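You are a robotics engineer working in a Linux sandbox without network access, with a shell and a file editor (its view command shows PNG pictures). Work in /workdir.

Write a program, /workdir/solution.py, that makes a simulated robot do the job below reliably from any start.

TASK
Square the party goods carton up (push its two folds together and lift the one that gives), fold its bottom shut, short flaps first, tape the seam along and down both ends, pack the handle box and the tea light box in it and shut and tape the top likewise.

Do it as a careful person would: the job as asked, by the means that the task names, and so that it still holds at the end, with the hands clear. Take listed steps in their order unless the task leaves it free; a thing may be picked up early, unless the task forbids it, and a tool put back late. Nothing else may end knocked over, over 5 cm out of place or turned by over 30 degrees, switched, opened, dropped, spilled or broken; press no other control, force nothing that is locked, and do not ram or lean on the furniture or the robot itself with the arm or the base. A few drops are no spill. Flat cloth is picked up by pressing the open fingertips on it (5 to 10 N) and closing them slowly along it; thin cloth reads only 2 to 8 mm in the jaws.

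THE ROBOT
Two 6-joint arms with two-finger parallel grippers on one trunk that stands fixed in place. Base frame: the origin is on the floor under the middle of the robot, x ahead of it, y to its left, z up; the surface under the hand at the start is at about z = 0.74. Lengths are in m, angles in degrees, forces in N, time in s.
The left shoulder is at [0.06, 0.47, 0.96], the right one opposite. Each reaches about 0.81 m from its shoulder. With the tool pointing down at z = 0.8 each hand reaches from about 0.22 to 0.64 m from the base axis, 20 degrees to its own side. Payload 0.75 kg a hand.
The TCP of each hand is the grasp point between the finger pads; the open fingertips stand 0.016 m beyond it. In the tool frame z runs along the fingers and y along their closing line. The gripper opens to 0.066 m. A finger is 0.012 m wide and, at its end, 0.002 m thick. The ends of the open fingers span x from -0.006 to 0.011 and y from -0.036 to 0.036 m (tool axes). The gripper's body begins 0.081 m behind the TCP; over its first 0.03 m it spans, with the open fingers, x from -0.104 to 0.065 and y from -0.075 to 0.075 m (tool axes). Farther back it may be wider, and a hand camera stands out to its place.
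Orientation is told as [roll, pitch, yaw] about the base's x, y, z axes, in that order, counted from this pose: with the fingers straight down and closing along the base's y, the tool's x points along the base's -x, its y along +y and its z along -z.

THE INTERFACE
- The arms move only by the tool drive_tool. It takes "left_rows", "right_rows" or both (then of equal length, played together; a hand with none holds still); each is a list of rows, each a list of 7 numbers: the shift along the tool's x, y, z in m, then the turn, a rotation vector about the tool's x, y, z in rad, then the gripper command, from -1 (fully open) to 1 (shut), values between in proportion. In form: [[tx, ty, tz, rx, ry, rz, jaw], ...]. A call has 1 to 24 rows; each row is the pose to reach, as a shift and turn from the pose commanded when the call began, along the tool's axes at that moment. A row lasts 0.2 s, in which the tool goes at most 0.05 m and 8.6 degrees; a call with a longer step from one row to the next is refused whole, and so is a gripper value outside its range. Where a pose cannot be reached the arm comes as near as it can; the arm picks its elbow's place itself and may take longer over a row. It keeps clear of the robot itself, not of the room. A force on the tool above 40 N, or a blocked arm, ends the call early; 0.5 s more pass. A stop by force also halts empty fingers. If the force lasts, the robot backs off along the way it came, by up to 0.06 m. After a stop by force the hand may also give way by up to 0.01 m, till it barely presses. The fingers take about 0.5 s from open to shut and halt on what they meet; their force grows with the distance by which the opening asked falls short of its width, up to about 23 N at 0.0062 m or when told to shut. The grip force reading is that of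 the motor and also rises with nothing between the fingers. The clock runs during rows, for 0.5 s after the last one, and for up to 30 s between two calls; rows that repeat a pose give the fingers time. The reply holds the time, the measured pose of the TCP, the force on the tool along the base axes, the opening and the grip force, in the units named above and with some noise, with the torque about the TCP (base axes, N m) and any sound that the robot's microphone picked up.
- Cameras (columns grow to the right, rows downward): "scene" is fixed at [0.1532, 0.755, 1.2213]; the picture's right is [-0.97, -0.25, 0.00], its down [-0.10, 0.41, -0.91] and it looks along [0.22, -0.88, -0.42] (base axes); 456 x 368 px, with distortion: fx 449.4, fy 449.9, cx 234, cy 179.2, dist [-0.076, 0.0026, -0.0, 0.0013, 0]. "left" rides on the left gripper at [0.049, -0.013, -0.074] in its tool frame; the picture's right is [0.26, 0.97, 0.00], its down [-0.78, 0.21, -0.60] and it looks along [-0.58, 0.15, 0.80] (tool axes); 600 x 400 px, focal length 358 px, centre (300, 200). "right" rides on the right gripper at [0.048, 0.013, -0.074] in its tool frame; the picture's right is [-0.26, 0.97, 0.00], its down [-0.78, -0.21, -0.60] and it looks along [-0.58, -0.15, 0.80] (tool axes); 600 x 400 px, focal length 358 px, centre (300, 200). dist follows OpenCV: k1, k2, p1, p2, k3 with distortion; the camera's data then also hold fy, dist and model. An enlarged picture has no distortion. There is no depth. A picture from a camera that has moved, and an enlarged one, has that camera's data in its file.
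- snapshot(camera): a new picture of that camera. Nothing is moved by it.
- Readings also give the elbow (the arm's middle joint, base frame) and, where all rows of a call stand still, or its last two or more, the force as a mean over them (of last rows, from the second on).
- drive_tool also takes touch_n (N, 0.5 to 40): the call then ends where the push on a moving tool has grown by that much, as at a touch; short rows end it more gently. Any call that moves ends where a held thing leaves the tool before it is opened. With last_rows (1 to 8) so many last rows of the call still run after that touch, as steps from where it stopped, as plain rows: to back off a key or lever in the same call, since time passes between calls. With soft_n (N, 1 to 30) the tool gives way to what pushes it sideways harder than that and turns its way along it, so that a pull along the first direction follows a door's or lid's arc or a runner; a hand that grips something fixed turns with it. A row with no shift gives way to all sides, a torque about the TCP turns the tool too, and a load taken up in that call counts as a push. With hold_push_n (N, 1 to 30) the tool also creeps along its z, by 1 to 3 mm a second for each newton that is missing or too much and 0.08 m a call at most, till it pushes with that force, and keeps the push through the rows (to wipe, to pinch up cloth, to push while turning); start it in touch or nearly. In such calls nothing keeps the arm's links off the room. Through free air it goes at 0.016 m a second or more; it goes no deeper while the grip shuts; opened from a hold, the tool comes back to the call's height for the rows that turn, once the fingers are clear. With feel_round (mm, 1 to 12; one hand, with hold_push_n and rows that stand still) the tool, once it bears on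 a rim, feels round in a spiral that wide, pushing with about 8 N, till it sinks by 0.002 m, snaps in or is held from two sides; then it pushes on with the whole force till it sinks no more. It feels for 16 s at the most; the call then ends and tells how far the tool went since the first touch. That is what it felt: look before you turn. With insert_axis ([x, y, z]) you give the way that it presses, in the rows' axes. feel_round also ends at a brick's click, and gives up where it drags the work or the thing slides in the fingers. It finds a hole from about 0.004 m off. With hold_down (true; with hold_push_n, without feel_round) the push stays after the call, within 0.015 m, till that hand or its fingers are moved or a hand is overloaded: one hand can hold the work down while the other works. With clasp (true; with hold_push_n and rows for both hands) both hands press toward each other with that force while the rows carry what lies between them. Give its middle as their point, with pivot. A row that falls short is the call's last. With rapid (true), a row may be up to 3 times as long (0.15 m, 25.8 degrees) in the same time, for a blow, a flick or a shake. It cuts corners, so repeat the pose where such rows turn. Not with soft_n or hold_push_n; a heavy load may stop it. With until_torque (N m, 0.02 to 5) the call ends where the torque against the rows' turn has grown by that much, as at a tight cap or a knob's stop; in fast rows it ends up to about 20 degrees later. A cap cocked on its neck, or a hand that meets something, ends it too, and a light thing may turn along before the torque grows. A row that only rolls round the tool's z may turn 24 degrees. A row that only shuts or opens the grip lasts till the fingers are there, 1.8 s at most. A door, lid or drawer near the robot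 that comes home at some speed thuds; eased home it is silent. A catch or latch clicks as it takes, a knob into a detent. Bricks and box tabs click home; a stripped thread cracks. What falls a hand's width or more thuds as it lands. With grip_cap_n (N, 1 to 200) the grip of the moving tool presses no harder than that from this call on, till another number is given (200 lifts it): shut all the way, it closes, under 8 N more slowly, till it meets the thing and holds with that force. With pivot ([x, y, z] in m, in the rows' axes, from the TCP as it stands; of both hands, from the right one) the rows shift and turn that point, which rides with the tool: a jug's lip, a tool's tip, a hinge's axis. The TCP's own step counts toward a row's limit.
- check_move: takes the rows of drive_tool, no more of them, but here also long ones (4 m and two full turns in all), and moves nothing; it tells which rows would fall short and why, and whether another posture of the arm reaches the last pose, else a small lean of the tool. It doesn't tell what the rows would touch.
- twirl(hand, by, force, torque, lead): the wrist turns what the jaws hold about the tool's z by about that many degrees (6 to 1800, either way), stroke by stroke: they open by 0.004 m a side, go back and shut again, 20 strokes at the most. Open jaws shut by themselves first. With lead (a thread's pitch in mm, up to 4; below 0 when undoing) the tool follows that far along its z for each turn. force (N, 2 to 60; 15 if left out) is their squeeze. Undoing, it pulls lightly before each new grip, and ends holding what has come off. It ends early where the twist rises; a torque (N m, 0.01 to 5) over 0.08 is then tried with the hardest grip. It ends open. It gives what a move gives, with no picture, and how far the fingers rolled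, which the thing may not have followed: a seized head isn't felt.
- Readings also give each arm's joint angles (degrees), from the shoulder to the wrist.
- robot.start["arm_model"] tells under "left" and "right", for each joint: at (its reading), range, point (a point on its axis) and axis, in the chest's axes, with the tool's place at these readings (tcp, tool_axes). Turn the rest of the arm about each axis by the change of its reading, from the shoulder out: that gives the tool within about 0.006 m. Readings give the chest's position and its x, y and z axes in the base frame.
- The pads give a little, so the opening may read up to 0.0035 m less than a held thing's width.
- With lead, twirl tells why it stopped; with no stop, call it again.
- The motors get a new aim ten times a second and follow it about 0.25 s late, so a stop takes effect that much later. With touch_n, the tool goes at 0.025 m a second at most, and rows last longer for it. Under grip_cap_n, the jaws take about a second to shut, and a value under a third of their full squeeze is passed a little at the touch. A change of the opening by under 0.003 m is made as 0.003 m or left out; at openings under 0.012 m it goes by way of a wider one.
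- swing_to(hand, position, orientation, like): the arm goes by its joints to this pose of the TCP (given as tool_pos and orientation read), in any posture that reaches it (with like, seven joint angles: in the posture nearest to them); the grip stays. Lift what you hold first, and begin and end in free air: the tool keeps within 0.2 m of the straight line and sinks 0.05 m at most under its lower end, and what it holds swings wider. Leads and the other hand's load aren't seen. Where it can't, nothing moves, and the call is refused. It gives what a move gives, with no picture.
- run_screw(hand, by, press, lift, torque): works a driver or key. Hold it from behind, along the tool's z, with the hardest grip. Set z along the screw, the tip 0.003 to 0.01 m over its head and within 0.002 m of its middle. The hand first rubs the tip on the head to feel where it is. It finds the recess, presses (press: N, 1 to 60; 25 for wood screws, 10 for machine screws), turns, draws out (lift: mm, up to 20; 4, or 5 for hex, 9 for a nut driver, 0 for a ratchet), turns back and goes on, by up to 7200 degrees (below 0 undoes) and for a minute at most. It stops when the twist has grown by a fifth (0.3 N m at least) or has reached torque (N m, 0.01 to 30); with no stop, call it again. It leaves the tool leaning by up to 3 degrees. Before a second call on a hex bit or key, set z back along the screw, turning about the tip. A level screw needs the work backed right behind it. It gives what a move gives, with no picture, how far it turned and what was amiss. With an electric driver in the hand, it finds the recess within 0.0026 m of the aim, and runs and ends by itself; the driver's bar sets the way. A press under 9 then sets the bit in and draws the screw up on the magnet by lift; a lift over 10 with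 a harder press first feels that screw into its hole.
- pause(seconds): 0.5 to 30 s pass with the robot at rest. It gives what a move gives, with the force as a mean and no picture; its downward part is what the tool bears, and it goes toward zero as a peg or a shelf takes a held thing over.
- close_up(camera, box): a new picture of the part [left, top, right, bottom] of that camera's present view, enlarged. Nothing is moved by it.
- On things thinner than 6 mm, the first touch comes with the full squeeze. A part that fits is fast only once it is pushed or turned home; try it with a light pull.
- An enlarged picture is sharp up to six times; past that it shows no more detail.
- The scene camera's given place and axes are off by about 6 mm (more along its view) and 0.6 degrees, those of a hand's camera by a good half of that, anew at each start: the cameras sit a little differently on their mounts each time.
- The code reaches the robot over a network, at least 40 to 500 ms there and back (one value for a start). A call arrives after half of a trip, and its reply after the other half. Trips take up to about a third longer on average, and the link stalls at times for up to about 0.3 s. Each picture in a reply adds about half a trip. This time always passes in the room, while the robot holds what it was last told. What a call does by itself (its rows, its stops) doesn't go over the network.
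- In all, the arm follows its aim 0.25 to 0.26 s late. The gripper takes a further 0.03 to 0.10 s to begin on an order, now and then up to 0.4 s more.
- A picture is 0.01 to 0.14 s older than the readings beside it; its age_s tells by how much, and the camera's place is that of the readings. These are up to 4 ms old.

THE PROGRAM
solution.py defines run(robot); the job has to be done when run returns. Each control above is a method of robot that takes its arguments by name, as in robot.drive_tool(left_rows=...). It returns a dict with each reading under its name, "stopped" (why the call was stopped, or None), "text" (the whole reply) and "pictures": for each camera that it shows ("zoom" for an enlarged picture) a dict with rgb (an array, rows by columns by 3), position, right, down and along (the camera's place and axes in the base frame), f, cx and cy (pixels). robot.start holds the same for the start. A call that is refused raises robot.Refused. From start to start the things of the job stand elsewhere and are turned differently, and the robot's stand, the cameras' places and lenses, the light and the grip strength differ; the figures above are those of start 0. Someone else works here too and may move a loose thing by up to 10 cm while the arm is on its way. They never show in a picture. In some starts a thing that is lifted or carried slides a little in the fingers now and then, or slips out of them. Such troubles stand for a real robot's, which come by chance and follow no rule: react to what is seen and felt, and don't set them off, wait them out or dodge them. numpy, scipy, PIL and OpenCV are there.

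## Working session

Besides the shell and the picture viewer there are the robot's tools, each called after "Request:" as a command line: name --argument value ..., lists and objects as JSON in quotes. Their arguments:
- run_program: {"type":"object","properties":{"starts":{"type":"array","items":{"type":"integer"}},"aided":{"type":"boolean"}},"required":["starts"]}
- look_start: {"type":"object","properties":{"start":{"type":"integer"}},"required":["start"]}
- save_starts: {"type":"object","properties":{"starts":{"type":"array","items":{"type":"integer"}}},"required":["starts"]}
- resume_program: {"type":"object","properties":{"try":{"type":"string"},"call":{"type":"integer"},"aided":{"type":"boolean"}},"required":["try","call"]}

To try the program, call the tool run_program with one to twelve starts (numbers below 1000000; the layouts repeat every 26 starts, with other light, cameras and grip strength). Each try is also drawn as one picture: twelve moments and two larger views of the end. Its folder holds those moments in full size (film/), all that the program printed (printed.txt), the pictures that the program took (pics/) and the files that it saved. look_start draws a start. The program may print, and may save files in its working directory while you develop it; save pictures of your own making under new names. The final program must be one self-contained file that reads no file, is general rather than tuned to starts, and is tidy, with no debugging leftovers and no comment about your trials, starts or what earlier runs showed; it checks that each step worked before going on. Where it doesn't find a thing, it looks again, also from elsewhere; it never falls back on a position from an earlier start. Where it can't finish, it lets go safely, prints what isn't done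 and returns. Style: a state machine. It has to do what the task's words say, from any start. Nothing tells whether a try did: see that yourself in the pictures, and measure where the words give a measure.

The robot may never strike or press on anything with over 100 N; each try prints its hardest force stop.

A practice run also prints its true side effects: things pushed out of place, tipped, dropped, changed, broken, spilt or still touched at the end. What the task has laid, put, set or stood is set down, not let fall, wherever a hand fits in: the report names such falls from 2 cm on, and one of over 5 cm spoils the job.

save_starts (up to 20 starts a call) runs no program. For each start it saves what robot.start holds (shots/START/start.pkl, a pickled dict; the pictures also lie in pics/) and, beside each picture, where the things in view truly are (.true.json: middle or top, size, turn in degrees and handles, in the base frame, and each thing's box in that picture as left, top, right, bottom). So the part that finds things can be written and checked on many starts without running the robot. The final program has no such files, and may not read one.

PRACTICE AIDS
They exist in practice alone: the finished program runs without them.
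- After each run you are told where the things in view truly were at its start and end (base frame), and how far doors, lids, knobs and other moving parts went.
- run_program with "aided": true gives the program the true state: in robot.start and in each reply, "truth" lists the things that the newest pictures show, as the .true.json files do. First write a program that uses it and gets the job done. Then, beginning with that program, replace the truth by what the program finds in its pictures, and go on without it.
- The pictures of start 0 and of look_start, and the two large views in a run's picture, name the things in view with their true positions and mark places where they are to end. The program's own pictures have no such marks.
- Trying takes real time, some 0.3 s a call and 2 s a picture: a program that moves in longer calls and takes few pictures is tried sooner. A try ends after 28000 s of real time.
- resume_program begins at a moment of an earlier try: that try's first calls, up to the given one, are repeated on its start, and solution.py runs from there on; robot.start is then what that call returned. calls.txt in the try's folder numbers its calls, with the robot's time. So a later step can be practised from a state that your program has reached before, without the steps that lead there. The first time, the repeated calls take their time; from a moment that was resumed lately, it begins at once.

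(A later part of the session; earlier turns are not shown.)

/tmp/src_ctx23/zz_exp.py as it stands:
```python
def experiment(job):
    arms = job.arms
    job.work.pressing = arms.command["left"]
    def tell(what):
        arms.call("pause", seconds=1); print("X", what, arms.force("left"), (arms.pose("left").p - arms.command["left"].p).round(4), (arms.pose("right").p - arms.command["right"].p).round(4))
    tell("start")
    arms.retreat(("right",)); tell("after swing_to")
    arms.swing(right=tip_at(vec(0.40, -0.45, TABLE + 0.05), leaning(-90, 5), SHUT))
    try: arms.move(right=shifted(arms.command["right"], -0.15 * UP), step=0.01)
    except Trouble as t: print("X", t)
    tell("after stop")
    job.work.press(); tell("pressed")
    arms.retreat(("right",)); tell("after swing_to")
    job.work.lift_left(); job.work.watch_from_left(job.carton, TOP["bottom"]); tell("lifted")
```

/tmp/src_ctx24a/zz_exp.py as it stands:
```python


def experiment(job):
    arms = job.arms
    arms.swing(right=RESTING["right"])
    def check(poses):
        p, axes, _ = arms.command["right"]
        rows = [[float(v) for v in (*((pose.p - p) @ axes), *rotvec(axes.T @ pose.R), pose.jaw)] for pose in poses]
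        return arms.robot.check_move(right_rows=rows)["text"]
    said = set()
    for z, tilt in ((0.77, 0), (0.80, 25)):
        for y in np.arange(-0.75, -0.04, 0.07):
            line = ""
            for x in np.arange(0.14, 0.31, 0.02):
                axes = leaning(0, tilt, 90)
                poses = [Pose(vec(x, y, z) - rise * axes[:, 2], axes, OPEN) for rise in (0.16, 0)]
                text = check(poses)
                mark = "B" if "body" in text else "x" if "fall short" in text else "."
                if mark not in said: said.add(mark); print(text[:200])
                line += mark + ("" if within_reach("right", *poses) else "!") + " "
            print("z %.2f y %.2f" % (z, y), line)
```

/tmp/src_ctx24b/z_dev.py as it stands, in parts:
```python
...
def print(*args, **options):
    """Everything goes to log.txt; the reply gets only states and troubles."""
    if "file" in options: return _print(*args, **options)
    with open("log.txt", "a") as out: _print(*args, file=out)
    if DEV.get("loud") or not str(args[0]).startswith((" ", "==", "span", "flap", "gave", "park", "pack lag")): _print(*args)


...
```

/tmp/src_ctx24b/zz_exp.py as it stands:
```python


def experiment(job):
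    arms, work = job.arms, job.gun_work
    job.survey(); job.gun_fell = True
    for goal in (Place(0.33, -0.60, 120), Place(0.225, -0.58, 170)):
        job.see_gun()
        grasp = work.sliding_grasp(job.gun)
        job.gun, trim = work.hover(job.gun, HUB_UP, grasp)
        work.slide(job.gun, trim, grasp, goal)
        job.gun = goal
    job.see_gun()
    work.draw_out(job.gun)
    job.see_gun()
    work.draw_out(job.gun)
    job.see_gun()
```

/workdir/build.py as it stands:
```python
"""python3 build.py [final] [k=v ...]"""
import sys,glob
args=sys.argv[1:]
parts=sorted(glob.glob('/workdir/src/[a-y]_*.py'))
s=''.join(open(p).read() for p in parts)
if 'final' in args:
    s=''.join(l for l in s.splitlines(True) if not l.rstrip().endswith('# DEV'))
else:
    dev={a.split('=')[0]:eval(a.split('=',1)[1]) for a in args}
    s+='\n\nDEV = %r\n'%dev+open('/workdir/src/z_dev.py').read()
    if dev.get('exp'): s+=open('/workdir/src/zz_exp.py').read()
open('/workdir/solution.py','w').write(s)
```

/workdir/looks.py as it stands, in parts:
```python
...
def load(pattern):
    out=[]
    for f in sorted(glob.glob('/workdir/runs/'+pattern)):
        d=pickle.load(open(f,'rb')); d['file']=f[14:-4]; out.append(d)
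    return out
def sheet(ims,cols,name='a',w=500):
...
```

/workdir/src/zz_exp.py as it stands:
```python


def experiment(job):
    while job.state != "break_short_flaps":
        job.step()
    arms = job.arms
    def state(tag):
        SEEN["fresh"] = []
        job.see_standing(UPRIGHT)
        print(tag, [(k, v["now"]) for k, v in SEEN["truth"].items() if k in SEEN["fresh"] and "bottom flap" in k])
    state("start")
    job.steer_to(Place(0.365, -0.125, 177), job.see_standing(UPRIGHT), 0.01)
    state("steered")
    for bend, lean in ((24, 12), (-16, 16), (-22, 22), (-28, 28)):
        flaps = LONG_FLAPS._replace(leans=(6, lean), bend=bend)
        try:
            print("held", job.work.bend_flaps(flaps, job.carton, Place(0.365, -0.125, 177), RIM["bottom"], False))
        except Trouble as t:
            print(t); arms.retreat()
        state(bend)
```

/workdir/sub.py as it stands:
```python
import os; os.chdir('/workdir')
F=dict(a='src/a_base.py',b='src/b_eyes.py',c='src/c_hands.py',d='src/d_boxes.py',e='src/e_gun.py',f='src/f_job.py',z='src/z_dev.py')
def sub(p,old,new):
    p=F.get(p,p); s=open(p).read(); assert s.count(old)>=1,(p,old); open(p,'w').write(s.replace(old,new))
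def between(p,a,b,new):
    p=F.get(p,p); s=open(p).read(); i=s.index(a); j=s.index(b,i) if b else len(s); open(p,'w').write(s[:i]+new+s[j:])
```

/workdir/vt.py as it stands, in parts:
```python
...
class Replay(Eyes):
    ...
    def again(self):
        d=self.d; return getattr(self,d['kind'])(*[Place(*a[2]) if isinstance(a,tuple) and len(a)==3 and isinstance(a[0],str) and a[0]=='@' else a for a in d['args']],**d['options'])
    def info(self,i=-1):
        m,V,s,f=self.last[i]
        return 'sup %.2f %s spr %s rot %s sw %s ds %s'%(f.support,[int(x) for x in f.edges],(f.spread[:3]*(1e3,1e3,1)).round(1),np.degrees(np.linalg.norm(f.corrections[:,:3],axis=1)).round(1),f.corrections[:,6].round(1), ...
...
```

```bash
cd /workdir && python3 build.py troubles=12 && grep -n -A42 "bottom take_gun t" runs/162_start206/log.txt | cut -c1-200 | head -56; grep -h "\] roller (" runs/162_start*/log.txt | cut -c1-150; grep -n "take:\|carry_out\|turn:" runs/162_start206/trace.txt | head -12
```

```text
54:== [205] bottom take_gun t=339
55-   [208] gun side 0 (383 -485 10.1) sup 0.67
56-   [212] gun_below (390 -480 11.1) sup 0.92 0.92
57-== [224] bottom tape_far_end t=391
58-      seam 2 1.5 0.44
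59-   [227] roller (367 -147 164.7) at (-175 27 959) hand (116 30 219) sup 0.61 0.62 0.30 0.83
60-   [229] roller UNSEEN sup 0.59 0.59 0.27
61-   [231] roller UNSEEN sup 0.40 0.46 0.18
62-   [233] roller UNSEEN sup 0.61 0.62 0.41
63-   [235] roller UNSEEN sup 0.56 0.59 0.42
64-   [237] roller UNSEEN sup 0.49 0.48 0.33
65-   !! ('the roller is not found over the seam',) [('tape_far_end', 2268), ('line_up', 1847)]
66-tape_far_end: the roller is not found over the seam
67-== [237] bottom recover t=406
68-   left [ 0.2966 -0.1109  0.9644] [73.5, 41.7, 0.0, 49.7, -20.0, 65.0, 39.1] [-0.3, 1.1, 19.5] 0.0659
69-   right [ 0.4738 -0.1717  1.1954] [28.6, 4.1, 0.0, 71.8, 21.6, 60.6, -58.7] [10.9, 5.5, 3.5] 0.0218
70-== [242] bottom return_gun t=419
71-== [251] bottom check_gun_home t=448
72-   [254] gun side 0 (385 -481 9.4) sup 0.74
73-== [254] bottom gun_is_home t=453
74-== [254] bottom check_tape t=453
75-   [258] standing (358 -131 159.7) skew -2 short [90. 93.] long [57. 53.] |  sup 0.84 0.89 0.84
76-rips {}
77-== [258] bottom turn_for_taping t=459
78-   [262] standing (359 -132 159.7) skew -3 short [90. 85.] long [57. 52.] |  sup 0.73 0.77 0.87 0.73
79-== [262] bottom fold_long_flaps t=462
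80-   [277] standing (358 -138 160.4) skew -2 short [89. 88.] long [91. 95.] |  sup 0.95 0.92 0.95
81-      seam -0 0.3 0.48
82-   [278] seam_closed True sup 0.78 0.79 0.50
83:== [278] bottom take_gun t=494
84-   [281] gun side 0 (385 -480 9.3) sup 0.73
85-   [285] gun_below (393 -477 10.6) sup 0.92 0.92
86-== [297] bottom tape_far_end t=546
87-      seam -2 -0.3 0.47
88-   [300] roller (358 -138 160.4) at (-174 11 966) hand (100 28 218) sup 0.69 0.61 0.41 0.85
89-      band 1.60
90-   [303] roller_ahead (-154 1) sup 
91-      band 1.60
92-   [305] roller_ahead (-136 -4) sup 
93-      band 1.59
94-   [307] roller_ahead (-136 -5) sup 
95-      band 1.45
96-   [309] roller_ahead (-136 -4) sup 
97-      band 1.44
98-   [311] roller_ahead (-136 -1) sup 
99-      band 1.46
100-   [313] roller_ahead (-136 2) sup 
101-      band 1.26
102-   [320] roller_ahead (-107 -6) sup 
103-      band 1.39
104-   [325] roller_ahead (-88 -3) sup 
105-      band 1.33
106-   [327] roller_ahead (-83 -2) sup 
107-      band 1.10
108-   [329] roller_ahead (-67 -2) sup 
109-      band 1.09
   [232] roller (364 -137 164.9) at (-164 14 974) hand (98 32 208) sup 0.68 0.76 0.69 0.88
   [584] roller (388 -100 167.1) at (-176 4 887) hand (87 19 214) sup 0.56 0.55 0.57 0.90
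   [227] roller (367 -147 164.7) at (-175 27 959) hand (116 30 219) sup 0.61 0.62 0.30 0.83
   [300] roller (358 -138 160.4) at (-174 11 966) hand (100 28 218) sup 0.69 0.61 0.41 0.85
   [763] roller (394 -116 167.0) at (-161 15 885) hand (94 33 210) sup 0.63 0.64 0.42 0.85
163:[215] take:1701 r (340 -515 921) d(-3 1 -5) F(-2 0 -7) w24   
164:[216] take:1703 r (341 -515 922) d(-2 1 -4) F(-4 1 -5) w22   
165:[217] take:1704 r (345 -509 1004) d(-3 0 -10) F(1 -0 -9) w22   
166:[218] turn:1768 r (420 -502 1057) d(3 2 -8) F(11 2 0) w22   
167:[219] turn:1768 r (425 -501 1057) d(1 1 -8) F(9 -0 -0) w22   
168:[220] turn:1768 r (420 -497 1059) d(-4 -1 -5) F(-7 4 -8) w22   
169:[221] carry_out:1773 r (426 -497 1058) d(-0 -2 -8) F(8 -3 -1) w22   
170:[222] carry_out:1774 r (426 -497 1058) d(-0 -2 -8) F(8 -3 -2) w22   
171:[223] carry_out:1775 r (426 -497 1058) d(-1 -2 -8) F(6 -2 -2) w22   
172:[224] carry_out:1776 r (398 -388 1182) d(1 -2 -13) F(1 -0 -9) w22   
185:[244] turn:1768 r (421 -502 1058) d(-3 0 -6) F(-5 -2 -8) w22   
186:[245] turn:1768 r (415 -502 1063) d(-1 1 -2) F(-11 0 -8) w22   
```

```bash
cd /workdir && grep -n "def " src/b_eyes.py | sed -n 1,80p && sed -n '/    def shut(/,/    def roller_ahead/p' src/b_eyes.py && cat looks.py | head -60
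```

```text
12:def colour_shares(rgb):
32:    def __init__(self, picture, hand_position=None):
48:    def camera(self, correction=None):
55:    def pinned(self, correction, shift):
62:    def carried(self, seen, carton):
68:    def project(self, points, correction=None):
74:    def rays(self, pixels, correction=None):
79:    def covers(self, faces, pixels, correction):
89:    def without(self, faces):
96:    def evidence(self, colours):
103:def sample(image, pixels):
114:def cuboid(low, high):
119:def drum(x, y, radius, low, high):
125:def box_model(name):
131:def finger_faces(length):
137:def tape_faces():
145:def moved(faces, origin, axes):
154:def gun_faces(side):
164:def tube_faces(opening):
172:def standing_faces(end, skew, left, right, near, far):
190:def placed(model, values):
195:def spots(faces, index, shares):
204:def search(model, views, xs, ys, yaws, measures=((),)):
232:def aim(view, faces, evidence):
247:def edge_spots(faces, spacing):
255:def find_outline(view, evidence, faces, edges, correction, reach):
279:def fit(model, views, start, slack, reaches=(24, 24, 16, 12, 8, 8, 6, 6, 6)):
317:def around(value, span, step):
325:def from_above(view, image, carton, z):
331:def darkness(view, carton, z, size):
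337:def tape_band(shares):
342:def on_seam(view, carton, z):
347:    def strength(line):
357:def blue_on_table(views):
369:def sunk_edge(views, found, end, flap):
373:    def steps(angle):
394:    def __init__(self, arms):
399:    def look(self, cameras=HANDS + ("scene",)):
406:    def hand_view(self, hand, picture):
424:    def locate(name, model, views, starts, slack=(0.03, 0.03, 12), least=0.5, **options):
431:    def fit_gun(self, views, starts, least):
436:    def gun(self, fallen):
451:    def gun_below(self, prior, side):
457:    def boxes(self, names, cameras=HANDS + ("scene",)):
466:    def box_below(self, name, prior):
472:    def packed(self, name, carton):
480:    def fit_lying(self, views, flat):
486:    def fit_standing(self, views, prior, end, stages):
493:    def lying(self, flat):
498:    def standing(self, prior, end, stages, cameras=HANDS + ("scene",)):
503:    def short_flaps(self, prior, end):
510:    def stands(self, prior):
522:    def shut(self, carton, end):
530:    def seam_closed(self, carton, end):
539:    def roller(self, carton, end, guess):
547:        def held(swing, slide, nod):
560:    def roller_ahead(self, carton, end, along):
566:        def band_at(height, span):
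576:    def roller_on_top(self, carton, end, guess):
586:    def bare_seam(self, carton, end):
    def shut(self, carton, end):
        """The left hand's view of the shut carton, with the camera set right by its outline and its seam."""
        model, views = Model(lambda: standing_faces(end, 0, 90, 90, 90, 90), CARD), self.look(("left",))
        starts = [vec(*carton.point(0, across)[:2], carton.yaw) for across in (0, -0.018, 0.018)]
        found = self.locate("carton", model, views, starts, (0.009, 0.012, 2), least=0.25)
        view = views[0].pinned(found.corrections[0], 1e-4).carried(Place(*found.values), carton)
        return on_seam(view, carton, TOP[end])

    def seam_closed(self, carton, end):
        """Whether the left hand, astride the seam, sees the long flaps cover the dark gap between the short ones."""
        try:
            view = self.shut(carton, end)
        except Unseen:
            return False
        gap = ndimage.binary_opening(darkness(view, carton, TOP[end], (81, 161)) > 0.7, np.ones((9, 17)))
        return gap[np.ix_(np.abs(ALONGS) < 0.06, np.abs(ACROSSES) < 0.06)].sum() * CELL_AREA < 0.0006

    def roller(self, carton, end, guess):
        """The held gun's roller, as the left hand sees it from astride the seam."""
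        view = self.shut(carton, end)
        self.astride = view.position, view.axes
        hand = self.arms.pose("right")
        lid = cuboid((-HALF_LENGTH - 0.004, -HALF_WIDTH, TABLE), (HALF_LENGTH, HALF_WIDTH, TOP[end]))[-1:]
        view = view.without(moved(lid, carton.point(), rot_z(carton.yaw)))

        def held(swing, slide, nod):
            axes = hand.R @ rot_y(swing - 90) @ rot_z(nod) @ rot_x(180)
            return hand.p[2] * UP - axes @ (GUN_GRIP - vec(slide, 0, 0)), axes

        model = Model(lambda *own: moved(tape_faces(), *held(*own)), dict(tape=1, orange=1, card=-0.5, dark=0))
        swing = math.degrees(math.atan2(guess[0], guess[2]))
        start = search(model, [view], around(hand.p[0], 0.004, 0.004), around(hand.p[1], 0.004, 0.004), [0],
                       itertools.product(around(swing, 30, 2), around(0.005, 0.036, 0.009), [0]))
        values = self.locate("roller", model, [view], [vec(*hand.p[:2], *start[2:])],
                             (0.004, 0.004, 1e-4, 10, 0.015, 3), reaches=(16, 12, 12, 8, 8, 6, 6)).values
        origin, axes = held(*values[3:])
        return vec(*values[:2], 0) + origin + axes @ GUN_ROLLER

    def roller_ahead(self, carton, end, along):
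import glob,pickle,sys,numpy as np
from PIL import Image, ImageDraw
def load(pattern):
    out=[]
    for f in sorted(glob.glob('/workdir/runs/'+pattern)):
        d=pickle.load(open(f,'rb')); d['file']=f[14:-4]; out.append(d)
    return out
def sheet(ims,cols,name='a',w=500):
    ims=[(Image.fromarray(np.ascontiguousarray(i).astype(np.uint8)).convert('RGB'),t) for i,t in ims]
    ims=[(i.resize((w,int(i.height*w/i.width)),Image.LANCZOS),t) for i,t in ims]
    h=max(i.height for i,_ in ims)
    W=Image.new('RGB',(w*cols,h*((len(ims)+cols-1)//cols)))
    for k,(i,t) in enumerate(ims):
        ImageDraw.Draw(i).text((3,3),t,fill=(255,255,0)); W.paste(i,((k%cols)*w,(k//cols)*h))
    W.save('/workdir/view/%s.png'%name)
```

```bash
cd /workdir && python3 - <<'EOF'
from looks import *
L=load('162_start206/look_2[23]*_roller.pkl')+load('162_start206/look_300_roller.pkl')
sheet([(d['pictures']['left']['rgb'],d['file']) for d in L][:3]+[(L[-1]['pictures']['left']['rgb'],L[-1]['file'])],2,w=560)
EOF
sed -n '279,315p;394,430p' src/b_eyes.py
```

```text
def fit(model, views, start, slack, reaches=(24, 24, 16, 12, 8, 8, 6, 6, 6)):
    """Moves the model, and the cameras within their slack, till its outline lies on that in the views."""
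    maps = [view.evidence(model.colours) for view in views]
    faces = placed(model, start)
    edges = edge_spots(faces, np.ptp(faces[:, 0], axis=0).max() / 35)
    count = len(start)
    slacks = np.concatenate([slack] + [view.slack for view in views])
    expected = np.concatenate([start, np.zeros(7 * len(views))])
    state = np.concatenate([start] + [aim(view, faces, image) for view, image in zip(views, maps)])
    for reach in reaches:
        faces = placed(model, state[:count])
        nudged = [placed(model, state[:count] + 0.01 * nudge) for nudge in np.diag(slack)]
        normal, pull, agreeing, telling = np.eye(len(state)), (expected - state) / slacks, [], []
        for number, (view, image) in enumerate(zip(views, maps)):
            own = slice(count + 7 * number, count + 7 * number + 7)
            scale = max(1, 0.3 / np.linalg.norm(faces[:, 0].mean(axis=0) - view.position))
            keep, normals, offsets, sharp = find_outline(view, image, faces, edges, state[own], reach * scale)
            normals, offsets = normals / scale, offsets / scale
            index, shares = edges[0][keep], edges[1][keep]
            points = spots(faces, index, shares)
            tried = ([view.project(spots(other, index, shares), state[own]) for other in nudged]
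                     + [view.project(points, state[own] + 0.01 * nudge) for nudge in np.diag(view.slack)])
            slopes = ((np.array(tried) - view.project(points, state[own])) * normals).sum(axis=2).T / 0.01
            slopes[:, -1] = view.slack[-1]
            rows = np.zeros((len(keep), len(state)))
            rows[:, :count], rows[:, own] = slopes[:, :count], slopes[:, count:]
            used = sharp | (offsets != 0)
            trust = np.clip(1 - (offsets / (0.8 * reach)) ** 2, 0, 1) ** 2
            weights = used * trust * 12 / reach / (10 + used.sum() / 15)
            normal += rows.T @ (weights[:, None] * rows)
            pull += rows.T @ (weights * offsets)
            agreeing.append(np.sum(sharp & (np.abs(offsets) < 2.5)))
            telling.append(np.sum(sharp | (np.abs(offsets) >= 2.5)))
        state = state + slacks * np.linalg.solve(normal, pull)
    spread = slack * np.sqrt(np.diag(np.linalg.inv(normal))[:count])
    return Fit(state[:count], spread, sum(agreeing) / (sum(telling) + 5), agreeing, state[count:].reshape(-1, 7))

    def __init__(self, arms):
        self.arms = arms
        self.mounts = {hand: [] for hand in HANDS}
        self.astride = None

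    def look(self, cameras=HANDS + ("scene",)):
        views = []
        for camera in cameras:
            picture = self.arms.call("snapshot", camera=camera)["pictures"][camera]
            views.append(self.hand_view(camera, picture) if camera in HANDS else View(picture))
        return views

    def hand_view(self, hand, picture):
        """The open fingers in the first pictures show how far the camera sits off its given place."""
        pose, mounts = self.arms.pose(hand), self.mounts[hand]
        view = View(picture, pose.p)
        if len(mounts) < 5 and self.arms.width(hand) > 0.065:
            fingers = Model(lambda: moved(finger_faces(0.03), pose.p, pose.R), dict(dark=1))
            found = fit(fingers, [view.pinned(None, 0.004)], np.zeros(3), vec(1e-6, 1e-6, 1e-4))
            if found.support > 0.5:
                mounts.append(found.corrections[0, 3:6] @ pose.R)
        if mounts:
            view.position = view.position + pose.R @ np.median(mounts, axis=0)
        for corner, one, other in moved(finger_faces(0.05), pose.p, pose.R):
            outline = view.project(corner + np.array([0 * one, one, one + other, other])).astype(np.int32)
            cv2.fillConvexPoly(view.clear, outline, 0)
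        view.clear = cv2.erode(view.clear, np.ones((17, 17)))
        return view

    @staticmethod
    def locate(name, model, views, starts, slack=(0.03, 0.03, 12), least=0.5, **options):
        """The best fit from these starts, if it is a good one."""
        found = max((fit(model, views, start, vec(*slack), **options) for start in starts), key=lambda one: one.support)
        if found.support < least or sum(found.edges) < 25 or found.spread[:2].max() > 0.015:
            raise Unseen(f"the {name} is not seen")
        return found
```

View /workdir/view/a.png

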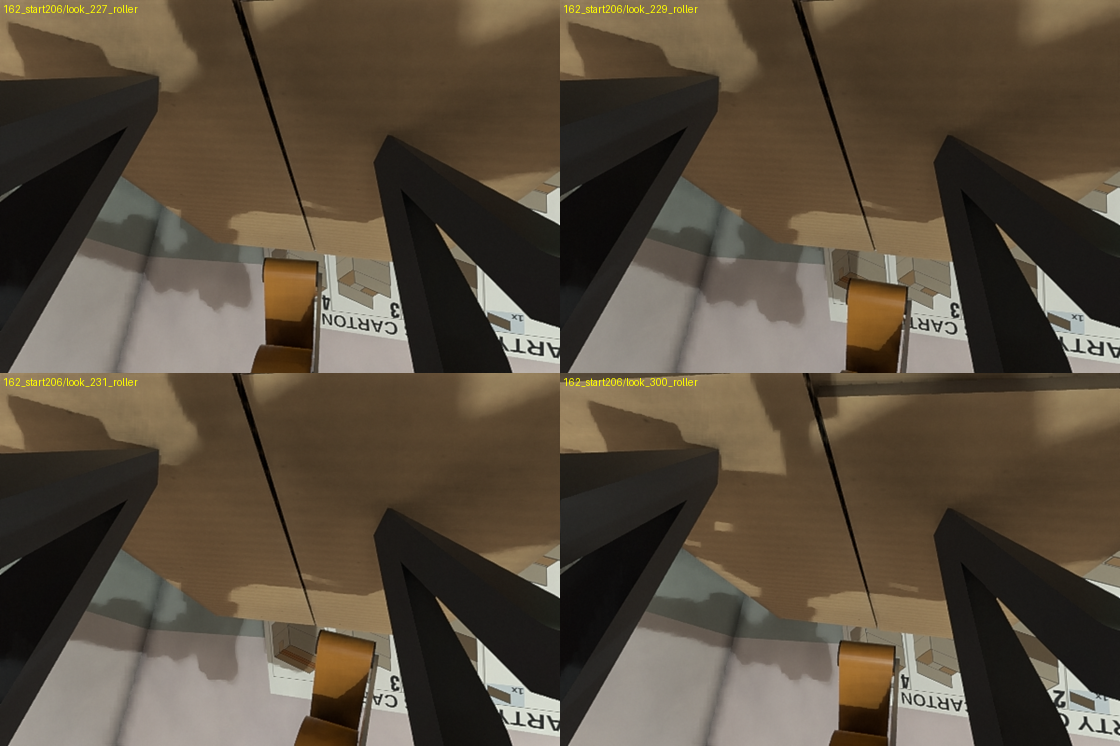

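```bash
cd /workdir && cat vt.py | head -50; sed -n '/^def on_seam/,/^def blue_on_table/p' src/b_eyes.py
```

```text
import sys,time; sys.path.insert(0,'/workdir')
from looks import *
exec(open('/workdir/src/a_base.py').read()+open('/workdir/src/b_eyes.py').read())
np.set_printoptions(precision=3,suppress=True,linewidth=200)
def views_of(d,cams=('left','right','scene')):
    return [View(d['pictures'][c], vec(*d['hands'][c][0]) if c!='scene' else None) for c in cams if c in d['pictures']]
PAL=dict(mat=(0,160,0),card=(200,160,110),tape=(255,200,0),orange=(255,80,0),purple=(170,0,255),blue=(0,90,255),light=(255,255,255),dark=(40,40,40))
def classes(v): return sum(s[...,None]*np.array(PAL[k]) for k,s in v.shares.items())
def overlay(v,model,values,corr,crop=True):
    faces=placed(model,values); edges=edge_spots(faces,np.ptp(faces[:, 0], axis=0).max()/60)
    keep,n,off,sharp=find_outline(v,v.evidence(model.colours),faces,edges,corr,6)
    px=v.project(spots(faces,edges[0][keep],edges[1][keep]),corr)
    im=cv2.resize(np.clip((v.rgb/255)**0.7*255,0,255).astype(np.uint8),None,fx=3,fy=3,interpolation=cv2.INTER_CUBIC)
    for p,o,s in zip(px,off,sharp):
        cv2.circle(im,tuple(int(x) for x in p*3+1.5),2,(0,255,255) if s and abs(o)<2.5 else (255,0,0) if abs(o)>=2.5 else (255,255,255),-1)
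    if crop and len(px):
        c=(px.min(0)+px.max(0))/2*3; h=max(np.ptp(px,axis=0).max()*3*0.6,90)
        im=cv2.getRectSubPix(im,(int(2*h),int(1.6*h)),tuple(float(x) for x in c))
    return im
def true_standing(d,near):
    t=d['truth']
    if 'carton' not in d['fresh'] or 'carton back wall' not in d['fresh']: return None
    c=(vec(*t['carton']['centre'])+vec(*t['carton back wall']['centre']))/2
    return vec(c[0],c[1],near+wrap(t['carton']['yaw']-near,180))
class Replay(Eyes):
    def __init__(self,d):
        class A:
            def pose(s,h): return Pose(*d['hands'][h])
            def links(s,h):
                pose=s.pose(h); q=posture(h,pose,-30)
                if q is None or globals().get('NOARM'): return np.array([SHOULDER[h]-5*UP])
                e=SHOULDER[h]+rot_z(-SIDE[h]*q[0])@rot_y(q[1]+ELBOW_OFFSET)@UP*UPPER_ARM; J=[SHOULDER[h],e,pose.p-HAND*pose.R[:,2],pose.p]
                return np.concatenate([np.linspace(a,b,12) for a,b in zip(J,J[1:])])
            def width(s,h): return d['hands'][h][2]
            def call(s,tool,camera): return dict(pictures=d['pictures'])
        Eyes.__init__(self,A()); self.d=d; self.last=[]
        if 'mounts' in d: self.mounts=copy.deepcopy(d['mounts'])
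        self.astride=d.get('astride')
    def look(self,cameras=('left','right','scene')): self.V=Eyes.look(self,[c for c in cameras if c in self.d['pictures']]); return self.V
    def locate(self,name,model,views,starts,slack=(0.03,0.03,12),least=0,**k):
        F=[fit(model,views,s,vec(*slack),**k) for s in starts]; i=int(np.argmax([f.support for f in F])); self.all=F
        self.last.append((model,views,starts[i],F[i])); return F[i]
    def again(self):
        d=self.d; return getattr(self,d['kind'])(*[Place(*a[2]) if isinstance(a,tuple) and len(a)==3 and isinstance(a[0],str) and a[0]=='@' else a for a in d['args']],**d['options'])
    def info(self,i=-1):
        m,V,s,f=self.last[i]
        return 'sup %.2f %s spr %s rot %s sw %s ds %s'%(f.support,[int(x) for x in f.edges],(f.spread[:3]*(1e3,1e3,1)).round(1),np.degrees(np.linalg.norm(f.corrections[:,:3],axis=1)).round(1),f.corrections[:,6].round(1),((f.values-s)[:3]*(1e3,1e3,1)).round(0))
    def pics(self,i=-1):
        m,V,s,f=self.last[i]; return [(overlay(v,m,f.values,c),self.d['file']) for v,c in zip(V,f.corrections)]
def err(p,t,period=360): return '%5.1f %5.1f %5.1f'%((p[0]-t[0])*1e3,(p[1]-t[1])*1e3,wrap(p[2]-t[2],period))
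def on_seam(view, carton, z):
    """The view with its camera moved so that the seam, bare or taped, lies where it should, as far as it shows."""
    band = tape_band(from_above(view, view.shares["tape"], carton, z))
    marks = np.minimum(darkness(view, carton, z, (1, 15)), 0.5) + 0.2 * band

    def strength(line):
        columns = (line[0] + sind(line[1]) * ALONGS - ACROSSES[0]) / 0.0005
        unlikely = (line[0] / 0.015) ** 2 + (line[1] / 5) ** 2
        return sample(marks, np.stack([columns, np.arange(len(ALONGS))], axis=-1)).mean() - 0.03 * unlikely

    shift, turn = max(itertools.product(around(0, 0.02, 0.0005), around(0, 6, 0.3)), key=strength)
    print("      seam %.0f %.1f %.2f" % (shift * 1e3, turn, strength((shift, turn))))  # DEV
    return view.carried(Place(*carton.point(0, shift)[:2], carton.yaw + turn), carton)


def blue_on_table(views):
```

```bash
cd /workdir && cat > /tmp/r1.py <<'EOF'
from vt import *
import io, contextlib
L=load('162_start206/look_2[23]*_roller.pkl')+load('162_start*/look_*_seam_closed.pkl')+load('151_*/look_*_seam_closed.pkl')
for d in L:
    R=Replay(d)
    with contextlib.redirect_stdout(io.StringIO()) as o: r=R.again()
    print(d['file'][4:], R.info(0), o.getvalue().strip(), r if d['kind']!='roller' else (r*1e3).round())
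EOF
cp /tmp/r1.py r1.py && python3 r1.py; rm r1.py
```

```text
start206/look_227_roller sup 0.62 [26] spr [7.1 5.9 1.7] rot [2.7] sw [-0.] ds [-3. -2. -1.] seam 2 1.5 0.44 [ 529. -219.  959.]
start206/look_229_roller sup 0.59 [22] spr [7.3 6.5 1.7] rot [2.9] sw [-0.] ds [-1. -4. -0.] seam -0 0.0 0.45 [ 519. -187.  980.]
start206/look_231_roller sup 0.46 [18] spr [7.3 6.3 1.7] rot [2.7] sw [-0.1] ds [ 0. -5. -0.] seam 0 -0.3 0.48 [ 541. -169.  958.]
start206/look_233_roller sup 0.62 [21] spr [7.8 6.2 1.7] rot [2.9] sw [-0.] ds [-2. -4. -0.] seam 0 0.0 0.46 [ 522. -268.  978.]
start206/look_235_roller sup 0.59 [23] spr [7.4 5.8 1.7] rot [2.9] sw [-0.] ds [-1. -5. -0.] seam -0 0.0 0.46 [ 527. -215.  960.]
start206/look_237_roller sup 0.49 [23] spr [7.8 6.4 1.7] rot [3.1] sw [-0.1] ds [ 3.  8. -1.] seam -2 -0.6 0.48 [ 554. -121.  964.]
start197/look_209_seam_closed sup 0.74 [54] spr [7.  5.5 1.7] rot [4.6] sw [-0.] ds [ 2. -3. -0.] seam 2 -2.1 0.47 True
start197/look_563_seam_closed sup 0.58 [41] spr [6.7 6.  1.7] rot [3.6] sw [0.] ds [-4.  4. -1.] seam -6 -2.1 0.44 True
start206/look_205_seam_closed sup 0.78 [46] spr [7.  5.5 1.7] rot [3.] sw [-0.] ds [ 2. 10. -1.] seam -2 -0.3 0.46 True
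start206/look_278_seam_closed sup 0.79 [44] spr [6.2 6.2 1.7] rot [3.2] sw [-0.] ds [ 0. -7. -0.] seam -0 0.3 0.48 True
start206/look_739_seam_closed sup 0.74 [48] spr [7.1 6.  1.7] rot [2.2] sw [-0.1] ds [ 5.  7. -1.] seam 1 -0.3 0.47 True
start148/look_220_seam_closed sup 0.76 [64] spr [8.6 7.4 1.7] rot [4.1] sw [-0.] ds [ 3.  8. -0.] seam 4 0.3 0.40 True
start148/look_554_seam_closed sup 0.66 [47] spr [6.8 5.3 1.7] rot [4.2] sw [-0.] ds [-5. -2.  1.] seam 1 -5.4 0.41 True
start149/look_157_seam_closed sup 0.79 [61] spr [6.5 5.2 1.7] rot [4.5] sw [0.1] ds [ -4. -21.   0.] seam 4 0.0 0.48 True
start149/look_488_seam_closed sup 0.44 [38] spr [7.  5.4 1.7] rot [3.8] sw [-0.] ds [  6. -12.  -1.] seam 6 -0.6 0.49 True
start151/look_280_seam_closed sup 0.73 [55] spr [6.6 5.7 1.7] rot [2.7] sw [-0.] ds [-2.  2.  0.] seam 2 0.6 0.05 True
start151/look_617_seam_closed sup 0.57 [56] spr [7.8 6.1 1.7] rot [7.4] sw [-0.1] ds [ 8. -1. -2.] seam -0 -0.3 0.02 True
start152/look_216_seam_closed sup 0.55 [48] spr [6.8 5.3 1.7] rot [2.8] sw [0.1] ds [-6.  1.  1.] seam -2 -4.8 0.43 True
start152/look_532_seam_closed sup 0.47 [41] spr [7.1 6.1 1.7] rot [3.] sw [0.1] ds [-15.  11.   1.] seam -8 -4.5 0.38 True
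start153/look_208_seam_closed sup 0.59 [32] spr [7.7 6.  1.7] rot [0.9] sw [0.] ds [ -6. -16.   1.] seam 0 -1.2 0.06 True
start153/look_530_seam_closed sup 0.40 [38] spr [7.1 5.6 1.7] rot [5.4] sw [0.] ds [-8. -8.  1.] seam -1 -1.2 0.10 True
start154/look_202_seam_closed sup 0.71 [59] spr [6.9 5.9 1.7] rot [3.5] sw [-0.] ds [ 1. -3. -1.] seam 2 1.2 0.47 True
start155/look_278_seam_closed sup 0.81 [50] spr [6.5 5.4 1.7] rot [3.5] sw [-0.1] ds [ 0. -8.  1.] seam -0 0.6 0.09 True
start155/look_353_seam_closed sup 0.79 [45] spr [6.4 5.5 1.7] rot [3.4] sw [-0.] ds [ -2. -10.   1.] seam 0 0.9 0.10 True
start155/look_673_seam_closed sup 0.81 [60] spr [6.5 5.9 1.7] rot [3.3] sw [-0.1] ds [  1. -16.   2.] seam -2 -0.3 0.11 True
start157/look_225_seam_closed sup 0.55 [38] spr [7.3 7.8 1.8] rot [3.9] sw [-0.1] ds [ 2.  6. -0.] seam 4 0.9 0.46 True
start157/look_320_seam_closed sup 0.52 [36] spr [7.  7.5 1.8] rot [4.2] sw [-0.1] ds [ 4.  3. -0.] seam 1 0.9 0.41 True
start157/look_678_seam_closed sup 0.44 [38] spr [7.4 5.9 1.7] rot [5.8] sw [-0.] ds [-5.  2.  1.] seam -20 -3.9 0.32 True
start158/look_220_seam_closed sup 0.76 [65] spr [7.  5.5 1.7] rot [2.7] sw [-0.] ds [-5. -7.  1.] seam -0 -0.9 0.09 True
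start158/look_543_seam_closed sup 0.68 [54] spr [7.5 5.6 1.7] rot [2.1] sw [-0.] ds [  1. -16.   1.] seam -8 -0.6 0.09 True
start159/look_230_seam_closed sup 0.69 [44] spr [6.8 5.5 1.7] rot [0.9] sw [-0.] ds [-3.  9.  0.] seam -4 -0.6 0.41 True
start159/look_547_seam_closed sup 0.45 [34] spr [7.1 5.9 1.7] rot [5.9] sw [-0.1] ds [  4. -10.   1.] seam 11 -2.4 0.40 True
start163/look_223_seam_closed sup 0.89 [65] spr [6.3 5.2 1.6] rot [3.3] sw [0.1] ds [ -1. -14.  -0.] seam 0 1.5 0.49 True
start163/look_538_seam_closed sup 0.72 [60] spr [6.5 5.6 1.6] rot [5.] sw [-0.1] ds [ 14. -17.  -2.] seam -7 3.0 0.46 True
```

```bash
cd /workdir && grep -n "least" src/b_eyes.py; sed -n '431,521p' src/b_eyes.py
```

```text
424:    def locate(name, model, views, starts, slack=(0.03, 0.03, 12), least=0.5, **options):
427:        if found.support < least or sum(found.edges) < 25 or found.spread[:2].max() > 0.015:
431:    def fit_gun(self, views, starts, least):
433:            return self.locate("tape gun", GUN_MODEL, views, starts, GUN_SLACK, least).values
434:        return self.locate("tape gun", PALE_GUN, views, starts, GUN_SLACK, least).values
463:            places[name] = Place(*self.locate(name, model, views, [start], least=0.42).values)
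526:        found = self.locate("carton", model, views, starts, (0.009, 0.012, 2), least=0.25)
    def fit_gun(self, views, starts, least):
        with contextlib.suppress(Unseen):
            return self.locate("tape gun", GUN_MODEL, views, starts, GUN_SLACK, least).values
        return self.locate("tape gun", PALE_GUN, views, starts, GUN_SLACK, least).values

    def gun(self, fallen):
        """Where the gun lies and on which side: as it is laid out or, after a fall, in any way."""
        views = self.look(("right", "scene"))
        if fallen:
            view, (x, y) = blue_on_table(views)
            starts = [search(PALE_GUN, [view], around(x, 0.15, 0.0125), around(y, 0.15, 0.0125), around(yaw, 40, 10),
                             [(side,)]) for yaw in (0, 90, 180, 270) for side in (HUB_UP, ON_EDGE, HUB_DOWN)]
            starts = [max((fit(PALE_GUN, [view], start, vec(*GUN_SLACK)) for start in starts),
                          key=lambda one: one.support * sum(one.edges) ** 0.5).values]
        else:
            starts = [search(GUN_MODEL, views, around(0.5, 0.26, 0.015), around(-0.6, 0.26, 0.015), around(12, 60, 10),
                             [(HUB_UP,)])]
        x, y, yaw, side = self.fit_gun(views, starts, 0.45)
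        return Place(x, y, wrap(yaw)), round(side)

    def gun_below(self, prior, side):
        views = self.look(("right",))
        start = search(GUN_MODEL, views, around(prior.x, 0.09, 0.006), around(prior.y, 0.06, 0.006), [prior.yaw],
                       [(side,)])
        return Place(*self.fit_gun(views, [start, vec(*prior, side)], 0.5)[:3])

    def boxes(self, names, cameras=HANDS + ("scene",)):
        views, places = self.look(cameras), {}
        for name in names:
            model = box_model(name)
            start = search(model._replace(colours=dict(model.colours, dark=0)), views,
                           around(0.46, 0.28, 0.015), around(0.16, 0.32, 0.015), range(-90, 90, 15))
            places[name] = Place(*self.locate(name, model, views, [start], least=0.42).values)
        return places

    def box_below(self, name, prior):
        model, views = box_model(name), self.look(("left",))
        start = search(model, views, around(prior.x, 0.04, 0.005), around(prior.y, 0.04, 0.005),
                       around(prior.yaw, 12, 6))
        return Place(*self.locate(name, model, views, [start, vec(*prior)]).values)

    def packed(self, name, carton):
        """Whether the left hand, from above, sees the box's colour in the carton."""
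        (view,), (length, width, height) = self.look(("left",)), BOX_SIZES[name]
        patches = cv2.morphologyEx(np.float32(view.shares[BOX_COLOURS[name]] > 0.6), cv2.MORPH_OPEN, np.ones((5, 5)))
        area = from_above(view, patches, carton, TABLE + 2 * BOARD + height).sum() * CELL_AREA
        print("      colour area", round(area / (length * width), 2))  # DEV
        return area > 0.2 * length * width

    def fit_lying(self, views, flat):
        model = Model(tube_faces, CARD)
        starts = [search(model, views, around(0.42, 0.2, 0.02), around(-0.12, 0.26, 0.02), around(90, 42, 7),
                         [(opening,)]) for opening in ((2,) if flat else (2, 35, 62, 76))]
        return self.locate("carton", model, views, starts, (0.03, 0.03, 12, 0.5 if flat else 15))

    def fit_standing(self, views, prior, end, stages):
        model = Model(lambda *own: standing_faces(end, *own), CARD)
        starts = [search(model, views, around(prior.x, 0.14, 0.014), around(prior.y, 0.14, 0.014),
                         around(prior.yaw, 40, 8), [(0, short, short, long, long)]) for short, long in stages]
        starts.append(vec(*prior, *starts[0][3:]))
        return self.locate("carton", model, views, starts, (0.03, 0.03, 12, 6, 25, 25, 10, 10))

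    def lying(self, flat):
        """The carton on its side: the middle of the wall that it lies on, and how far it is open."""
        values = self.fit_lying(self.look(), flat).values
        return Place(*values[:3]), values[3]

    def standing(self, prior, end, stages, cameras=HANDS + ("scene",)):
        """The standing carton, at one of the stages, with how far it is out of square and its flaps' angles."""
        values = self.fit_standing(self.look(cameras), prior, end, stages).values
        return Standing(Place(*values[:3]), values[3], values[4:6], values[6:])

    def short_flaps(self, prior, end):
        """The standing carton, and whether both its short flaps stay down."""
        views = self.look()
        found = self.fit_standing(views, prior, end, (BROKEN, CREASED))
        print("      sunk", [round(sunk_edge(views[:2], found, end, flap), 2) for flap in (0, 1)])  # DEV
        return Place(*found.values[:3]), all(sunk_edge(views[:2], found, end, flap) > 0.3 for flap in (0, 1))

    def stands(self, prior):
        """Whether the opened carton looks more like standing on its end than like lying on its side."""
        views, supports = self.look(), {}
        with contextlib.suppress(Unseen):
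            found = self.fit_standing(views, prior, "bottom", [UPRIGHT])
            supports[True] = found.support - 0.005 * np.abs(found.values[4:]).max()
        with contextlib.suppress(Unseen):
            supports[False] = self.fit_lying(views, False).support
        if not supports:
            raise Unseen("the carton is not seen")
        return max(supports, key=supports.get)
```

```bash
cd /workdir && python3 - <<'EOF'
from sub import *
sub('b', "sum(found.edges) < 25 or", "sum(found.edges) < 50 * least or")
EOF
python3 build.py troubles=12 && python3 -c "import solution" && cp -r src /tmp/src_ctx25
```

```text
(no output)
```

Request:
run_program --starts '[182,184,185,187,189,191,192,195,199,202,203,205]'

```text
start 182: the program ran to its end; ended at 1145 s after 720 calls; force stops 0; side effects: none; picture: runs/164_start182/film.png
truly, at the start (base frame, m): party goods carton middle [0.271, -0.126, 0.742], turned -64.0 degrees; handle box middle [0.27, 0.193, 0.759], turned -99.0 degrees; party goods carton inside top [0.222, -0.15, 0.828], turned -64.0 degrees; tea light box middle [0.443, 0.113, 0.758], turned -46.0 degrees; party goods carton back top flap middle [0.438, -0.233, 0.752], turned to 0.0 degrees (shut 90.0, open 0.0); party goods carton back wall middle [0.345, -0.279, 0.752], turned to 178.0 degrees (shut 90.0, open 0.0); party goods carton back bottom flap middle [0.252, -0.324, 0.752], turned to 0.0 degrees (shut 90.0, open 0.0); carton leaflet middle [0.694, -0.292, 0.873], turned -97.0 degrees; party goods carton left top flap middle [0.345, -0.051, 0.749], turned to 0.0 degrees (shut 90.0, open 0.0); party goods carton front top flap middle [0.364, -0.08, 0.742], turned to 0.0 degrees (shut 90.0, open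 0.0); party goods carton left wall middle [0.255, -0.094, 0.749], turned to 2.0 degrees (shut 90.0, open 0.0); party goods carton left bottom flap middle [0.165, -0.138, 0.749], turned to 0.0 degrees (shut 90.0, open 0.0); blue tape gun middle [0.374, -0.638, 0.769], turned 13.0 degrees
truly, at the end (base frame, m): party goods carton middle [0.384, -0.191, 0.802], turned 168.0 degrees; party goods carton back top flap middle [0.408, -0.062, 0.863], turned to 90.3 degrees (shut 90.0, open 0.0); party goods carton back wall middle [0.417, -0.02, 0.802], turned to 91.1 degrees (shut 90.0, open 0.0); party goods carton left top flap middle [0.477, -0.122, 0.859], turned to 90.0 degrees (shut 90.0, open 0.0); party goods carton right top flap middle [0.323, -0.088, 0.858], turned to 91.5 degrees (shut 90.0, open 0.0); party goods carton front top flap middle [0.393, -0.148, 0.863], turned to 89.9 degrees (shut 90.0, open 0.0); party goods carton left wall middle [0.52, -0.131, 0.802], turned to 88.9 degrees (shut 90.0, open 0.0); party goods carton right wall middle [0.281, -0.08, 0.802], turned to 88.9 degrees (shut 90.0, open 0.0)
truly, parts that move: party goods carton back top flap turns from 90 (shut) to 0 (open) degrees: 0 at the start, -12.3 to 90.4 on the way, 90.3 at the end; party goods carton back wall turns from 90 (shut) to 0 (open) degrees: 178 at the start, 50.9 to 178 on the way, 91.1 at the end; party goods carton back bottom flap turns from 90 (shut) to 0 (open) degrees: 0 at the start, -5 to 90.5 on the way, 90 at the end; party goods carton left top flap turns from 90 (shut) to 0 (open) degrees: 0 at the start, 0 to 149.2 on the way, 90 at the end; party goods carton front top flap turns from 90 (shut) to 0 (open) degrees: 0 at the start, -8.5 to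 90.3 on the way, 89.9 at the end; party goods carton left wall turns from 90 (shut) to 0 (open) degrees: 2 at the start, 2 to 129.1 on the way, 88.9 at the end; party goods carton left bottom flap turns from 90 (shut) to 0 (open) degrees: 0 at the start, 0 to 154.5 on the way, 89.7 at the end; party goods carton front bottom flap turns from 90 (shut) to 0 (open) degrees: 0 at the start, -5 to 90.4 on the way, 90 at the end
stand_up: the carton is not between the hands
rips {'far': 4, 'top': 11, 'near': 3}
pack handle box -0.004901681318937645 [-7.4 11.4  6.1]
pack tea light box 0.0020713516481420946 [  9.5 -12.6   7. ]
rips {'far': 5, 'top': 11, 'near': 4}
END top None []

start 184: the program ran to its end; ended at 1614 s after 883 calls; force stops 0; side effects: none; picture: runs/164_start184/film.png
truly, at the start (base frame, m): party goods carton middle [0.436, -0.219, 0.742], turned -75.0 degrees; handle box middle [0.358, 0.029, 0.759], turned -85.0 degrees; party goods carton inside top [0.383, -0.233, 0.828], turned -75.0 degrees; tea light box middle [0.5, 0.041, 0.758], turned -49.0 degrees; party goods carton left bottom flap middle [0.33, -0.211, 0.749], turned to 0.0 degrees (shut 90.0, open 0.0); party goods carton front bottom flap middle [0.335, -0.246, 0.742], turned to 0.0 degrees (shut 90.0, open 0.0); party goods carton left wall middle [0.427, -0.186, 0.749], turned to 2.0 degrees (shut 90.0, open 0.0); party goods carton back bottom flap middle [0.379, -0.41, 0.752], turned to 0.0 degrees (shut 90.0, open 0.0); party goods carton back wall middle [0.479, -0.384, 0.752], turned to 178.0 degrees (shut 90.0, open 0.0); party goods carton left top flap middle [0.523, -0.16, 0.749], turned to 0.0 degrees (shut 90.0, open 0.0); party goods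 carton front top flap middle [0.536, -0.193, 0.742], turned to 0.0 degrees (shut 90.0, open 0.0); party goods carton back top flap middle [0.579, -0.357, 0.752], turned to 0.0 degrees (shut 90.0, open 0.0)
truly, at the end (base frame, m): party goods carton middle [0.365, -0.204, 0.802], turned 163.0 degrees; party goods carton back top flap middle [0.396, -0.077, 0.863], turned to 90.3 degrees (shut 90.0, open 0.0); party goods carton back wall middle [0.409, -0.036, 0.802], turned to 92.3 degrees (shut 90.0, open 0.0); party goods carton right top flap middle [0.312, -0.095, 0.856], turned to 93.7 degrees (shut 90.0, open 0.0); party goods carton left top flap middle [0.462, -0.144, 0.859], turned to 90.5 degrees (shut 90.0, open 0.0); party goods carton front top flap middle [0.378, -0.162, 0.863], turned to 90.2 degrees (shut 90.0, open 0.0); party goods carton right wall middle [0.27, -0.085, 0.802], turned to 87.7 degrees (shut 90.0, open 0.0); party goods carton left wall middle [0.504, -0.155, 0.802], turned to 87.7 degrees (shut 90.0, open 0.0)
truly, parts that move: party goods carton left bottom flap turns from 90 (shut) to 0 (open) degrees: 0 at the start, 0 to 167.6 on the way, 89.8 at the end; party goods carton front bottom flap turns from 90 (shut) to 0 (open) degrees: 0 at the start, -4.7 to 90.6 on the way, 90 at the end; party goods carton left wall turns from 90 (shut) to 0 (open) degrees: 2 at the start, 2 to 125.9 on the way, 87.7 at the end; party goods carton back bottom flap turns from 90 (shut) to 0 (open) degrees: 0 at the start, -6.7 to 90.3 on the way, 90 at the end; party goods carton back wall turns from 90 (shut) to 0 (open) degrees: 178 at the start, 54.1 to 178 on the way, 92.3 at the end; party goods carton left top flap turns from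 90 (shut) to 0 (open) degrees: 0 at the start, -2.5 to 149.2 on the way, 90.5 at the end; party goods carton front top flap turns from 90 (shut) to 0 (open) degrees: 0 at the start, -13.4 to 90.3 on the way, 90.2 at the end; party goods carton back top flap turns from 90 (shut) to 0 (open) degrees: 0 at the start, -11.2 to 90.4 on the way, 90.3 at the end
stand_up: the carton is not between the hands
stand_up: the carton is not between the hands
rips {'far': 2, 'top': 13, 'near': 4}
pack handle box 0.002698318681062406 [0.5 0.5 8.2]
pack tea light box 0.007871351648142122 [ 3.7 -4.3 12.1]
tape_far_end: the roller is not found over the seam
rips {}
take_gun: stopped in row 8 (right hand): the held thing left the tool
rips {'far': 3, 'top': 11, 'near': 3}
END top None []

start 185: the program ran to its end; ended at 1108 s after 665 calls; force stops 0; side effects: none; picture: runs/164_start185/film.png
truly, at the start (base frame, m): party goods carton middle [0.53, -0.24, 0.742], turned -103.0 degrees; handle box middle [0.357, 0.129, 0.759], turned 51.0 degrees; party goods carton inside top [0.477, -0.227, 0.828], turned -103.0 degrees; tea light box middle [0.533, 0.037, 0.758], turned -1.0 degrees; party goods carton front bottom flap middle [0.429, -0.216, 0.742], turned to 0.0 degrees (shut 90.0, open 0.0); party goods carton left bottom flap middle [0.441, -0.183, 0.749], turned to 0.0 degrees (shut 90.0, open 0.0); party goods carton back bottom flap middle [0.39, -0.381, 0.752], turned to 0.0 degrees (shut 90.0, open 0.0); party goods carton right bottom flap middle [0.385, -0.416, 0.745], turned to -0.0 degrees (shut 90.0, open 0.0); party goods carton left wall middle [0.538, -0.206, 0.749], turned to 2.0 degrees (shut 90.0, open 0.0); party goods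 carton back wall middle [0.491, -0.405, 0.752], turned to 178.0 degrees (shut 90.0, open 0.0); party goods carton left top flap middle [0.635, -0.229, 0.749], turned to 0.0 degrees (shut 90.0, open 0.0); party goods carton front top flap middle [0.631, -0.264, 0.742], turned to 0.0 degrees (shut 90.0, open 0.0)
truly, at the end (base frame, m): party goods carton middle [0.373, -0.194, 0.802], turned 166.0 degrees; party goods carton back top flap middle [0.401, -0.067, 0.863], turned to 90.2 degrees (shut 90.0, open 0.0); party goods carton back wall middle [0.411, -0.025, 0.802], turned to 91.2 degrees (shut 90.0, open 0.0); party goods carton left top flap middle [0.468, -0.129, 0.858], turned to 91.4 degrees (shut 90.0, open 0.0); party goods carton right top flap middle [0.316, -0.09, 0.857], turned to 92.6 degrees (shut 90.0, open 0.0); party goods carton front top flap middle [0.383, -0.152, 0.863], turned to 90.3 degrees (shut 90.0, open 0.0); party goods carton left wall middle [0.51, -0.139, 0.802], turned to 88.8 degrees (shut 90.0, open 0.0); party goods carton right wall middle [0.274, -0.08, 0.802], turned to 88.8 degrees (shut 90.0, open 0.0)
truly, parts that move: party goods carton front bottom flap turns from 90 (shut) to 0 (open) degrees: 0 at the start, -4.3 to 90.7 on the way, 90.1 at the end; party goods carton left bottom flap turns from 90 (shut) to 0 (open) degrees: 0 at the start, 0 to 164.9 on the way, 89.8 at the end; party goods carton back bottom flap turns from 90 (shut) to 0 (open) degrees: 0 at the start, -3.1 to 90.5 on the way, 90.1 at the end; party goods carton right bottom flap turns from 90 (shut) to 0 (open) degrees: -0 at the start, -0 to 164.8 on the way, 89.8 at the end; party goods carton left wall turns from 90 (shut) to 0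 (open) degrees: 2 at the start, 2 to 130.3 on the way, 88.8 at the end; party goods carton back wall turns from 90 (shut) to 0 (open) degrees: 178 at the start, 49.7 to 178 on the way, 91.2 at the end; party goods carton left top flap turns from 90 (shut) to 0 (open) degrees: 0 at the start, -0.8 to 148.7 on the way, 91.4 at the end; party goods carton front top flap turns from 90 (shut) to 0 (open) degrees: 0 at the start, -10.7 to 90.5 on the way, 90.3 at the end
rips {'far': 4, 'top': 11, 'near': 3}
pack handle box 0.006598318681062421 [-5.4 10.7 12.8]
pack tea light box 0.0022713516481420726 [-5.7 10.3 11.9]
rips {'far': 3, 'top': 12, 'near': 3}
END top None []

start 187: the program ran to its end; ended at 1400 s after 728 calls; force stops 0; side effects: none; picture: runs/164_start187/film.png
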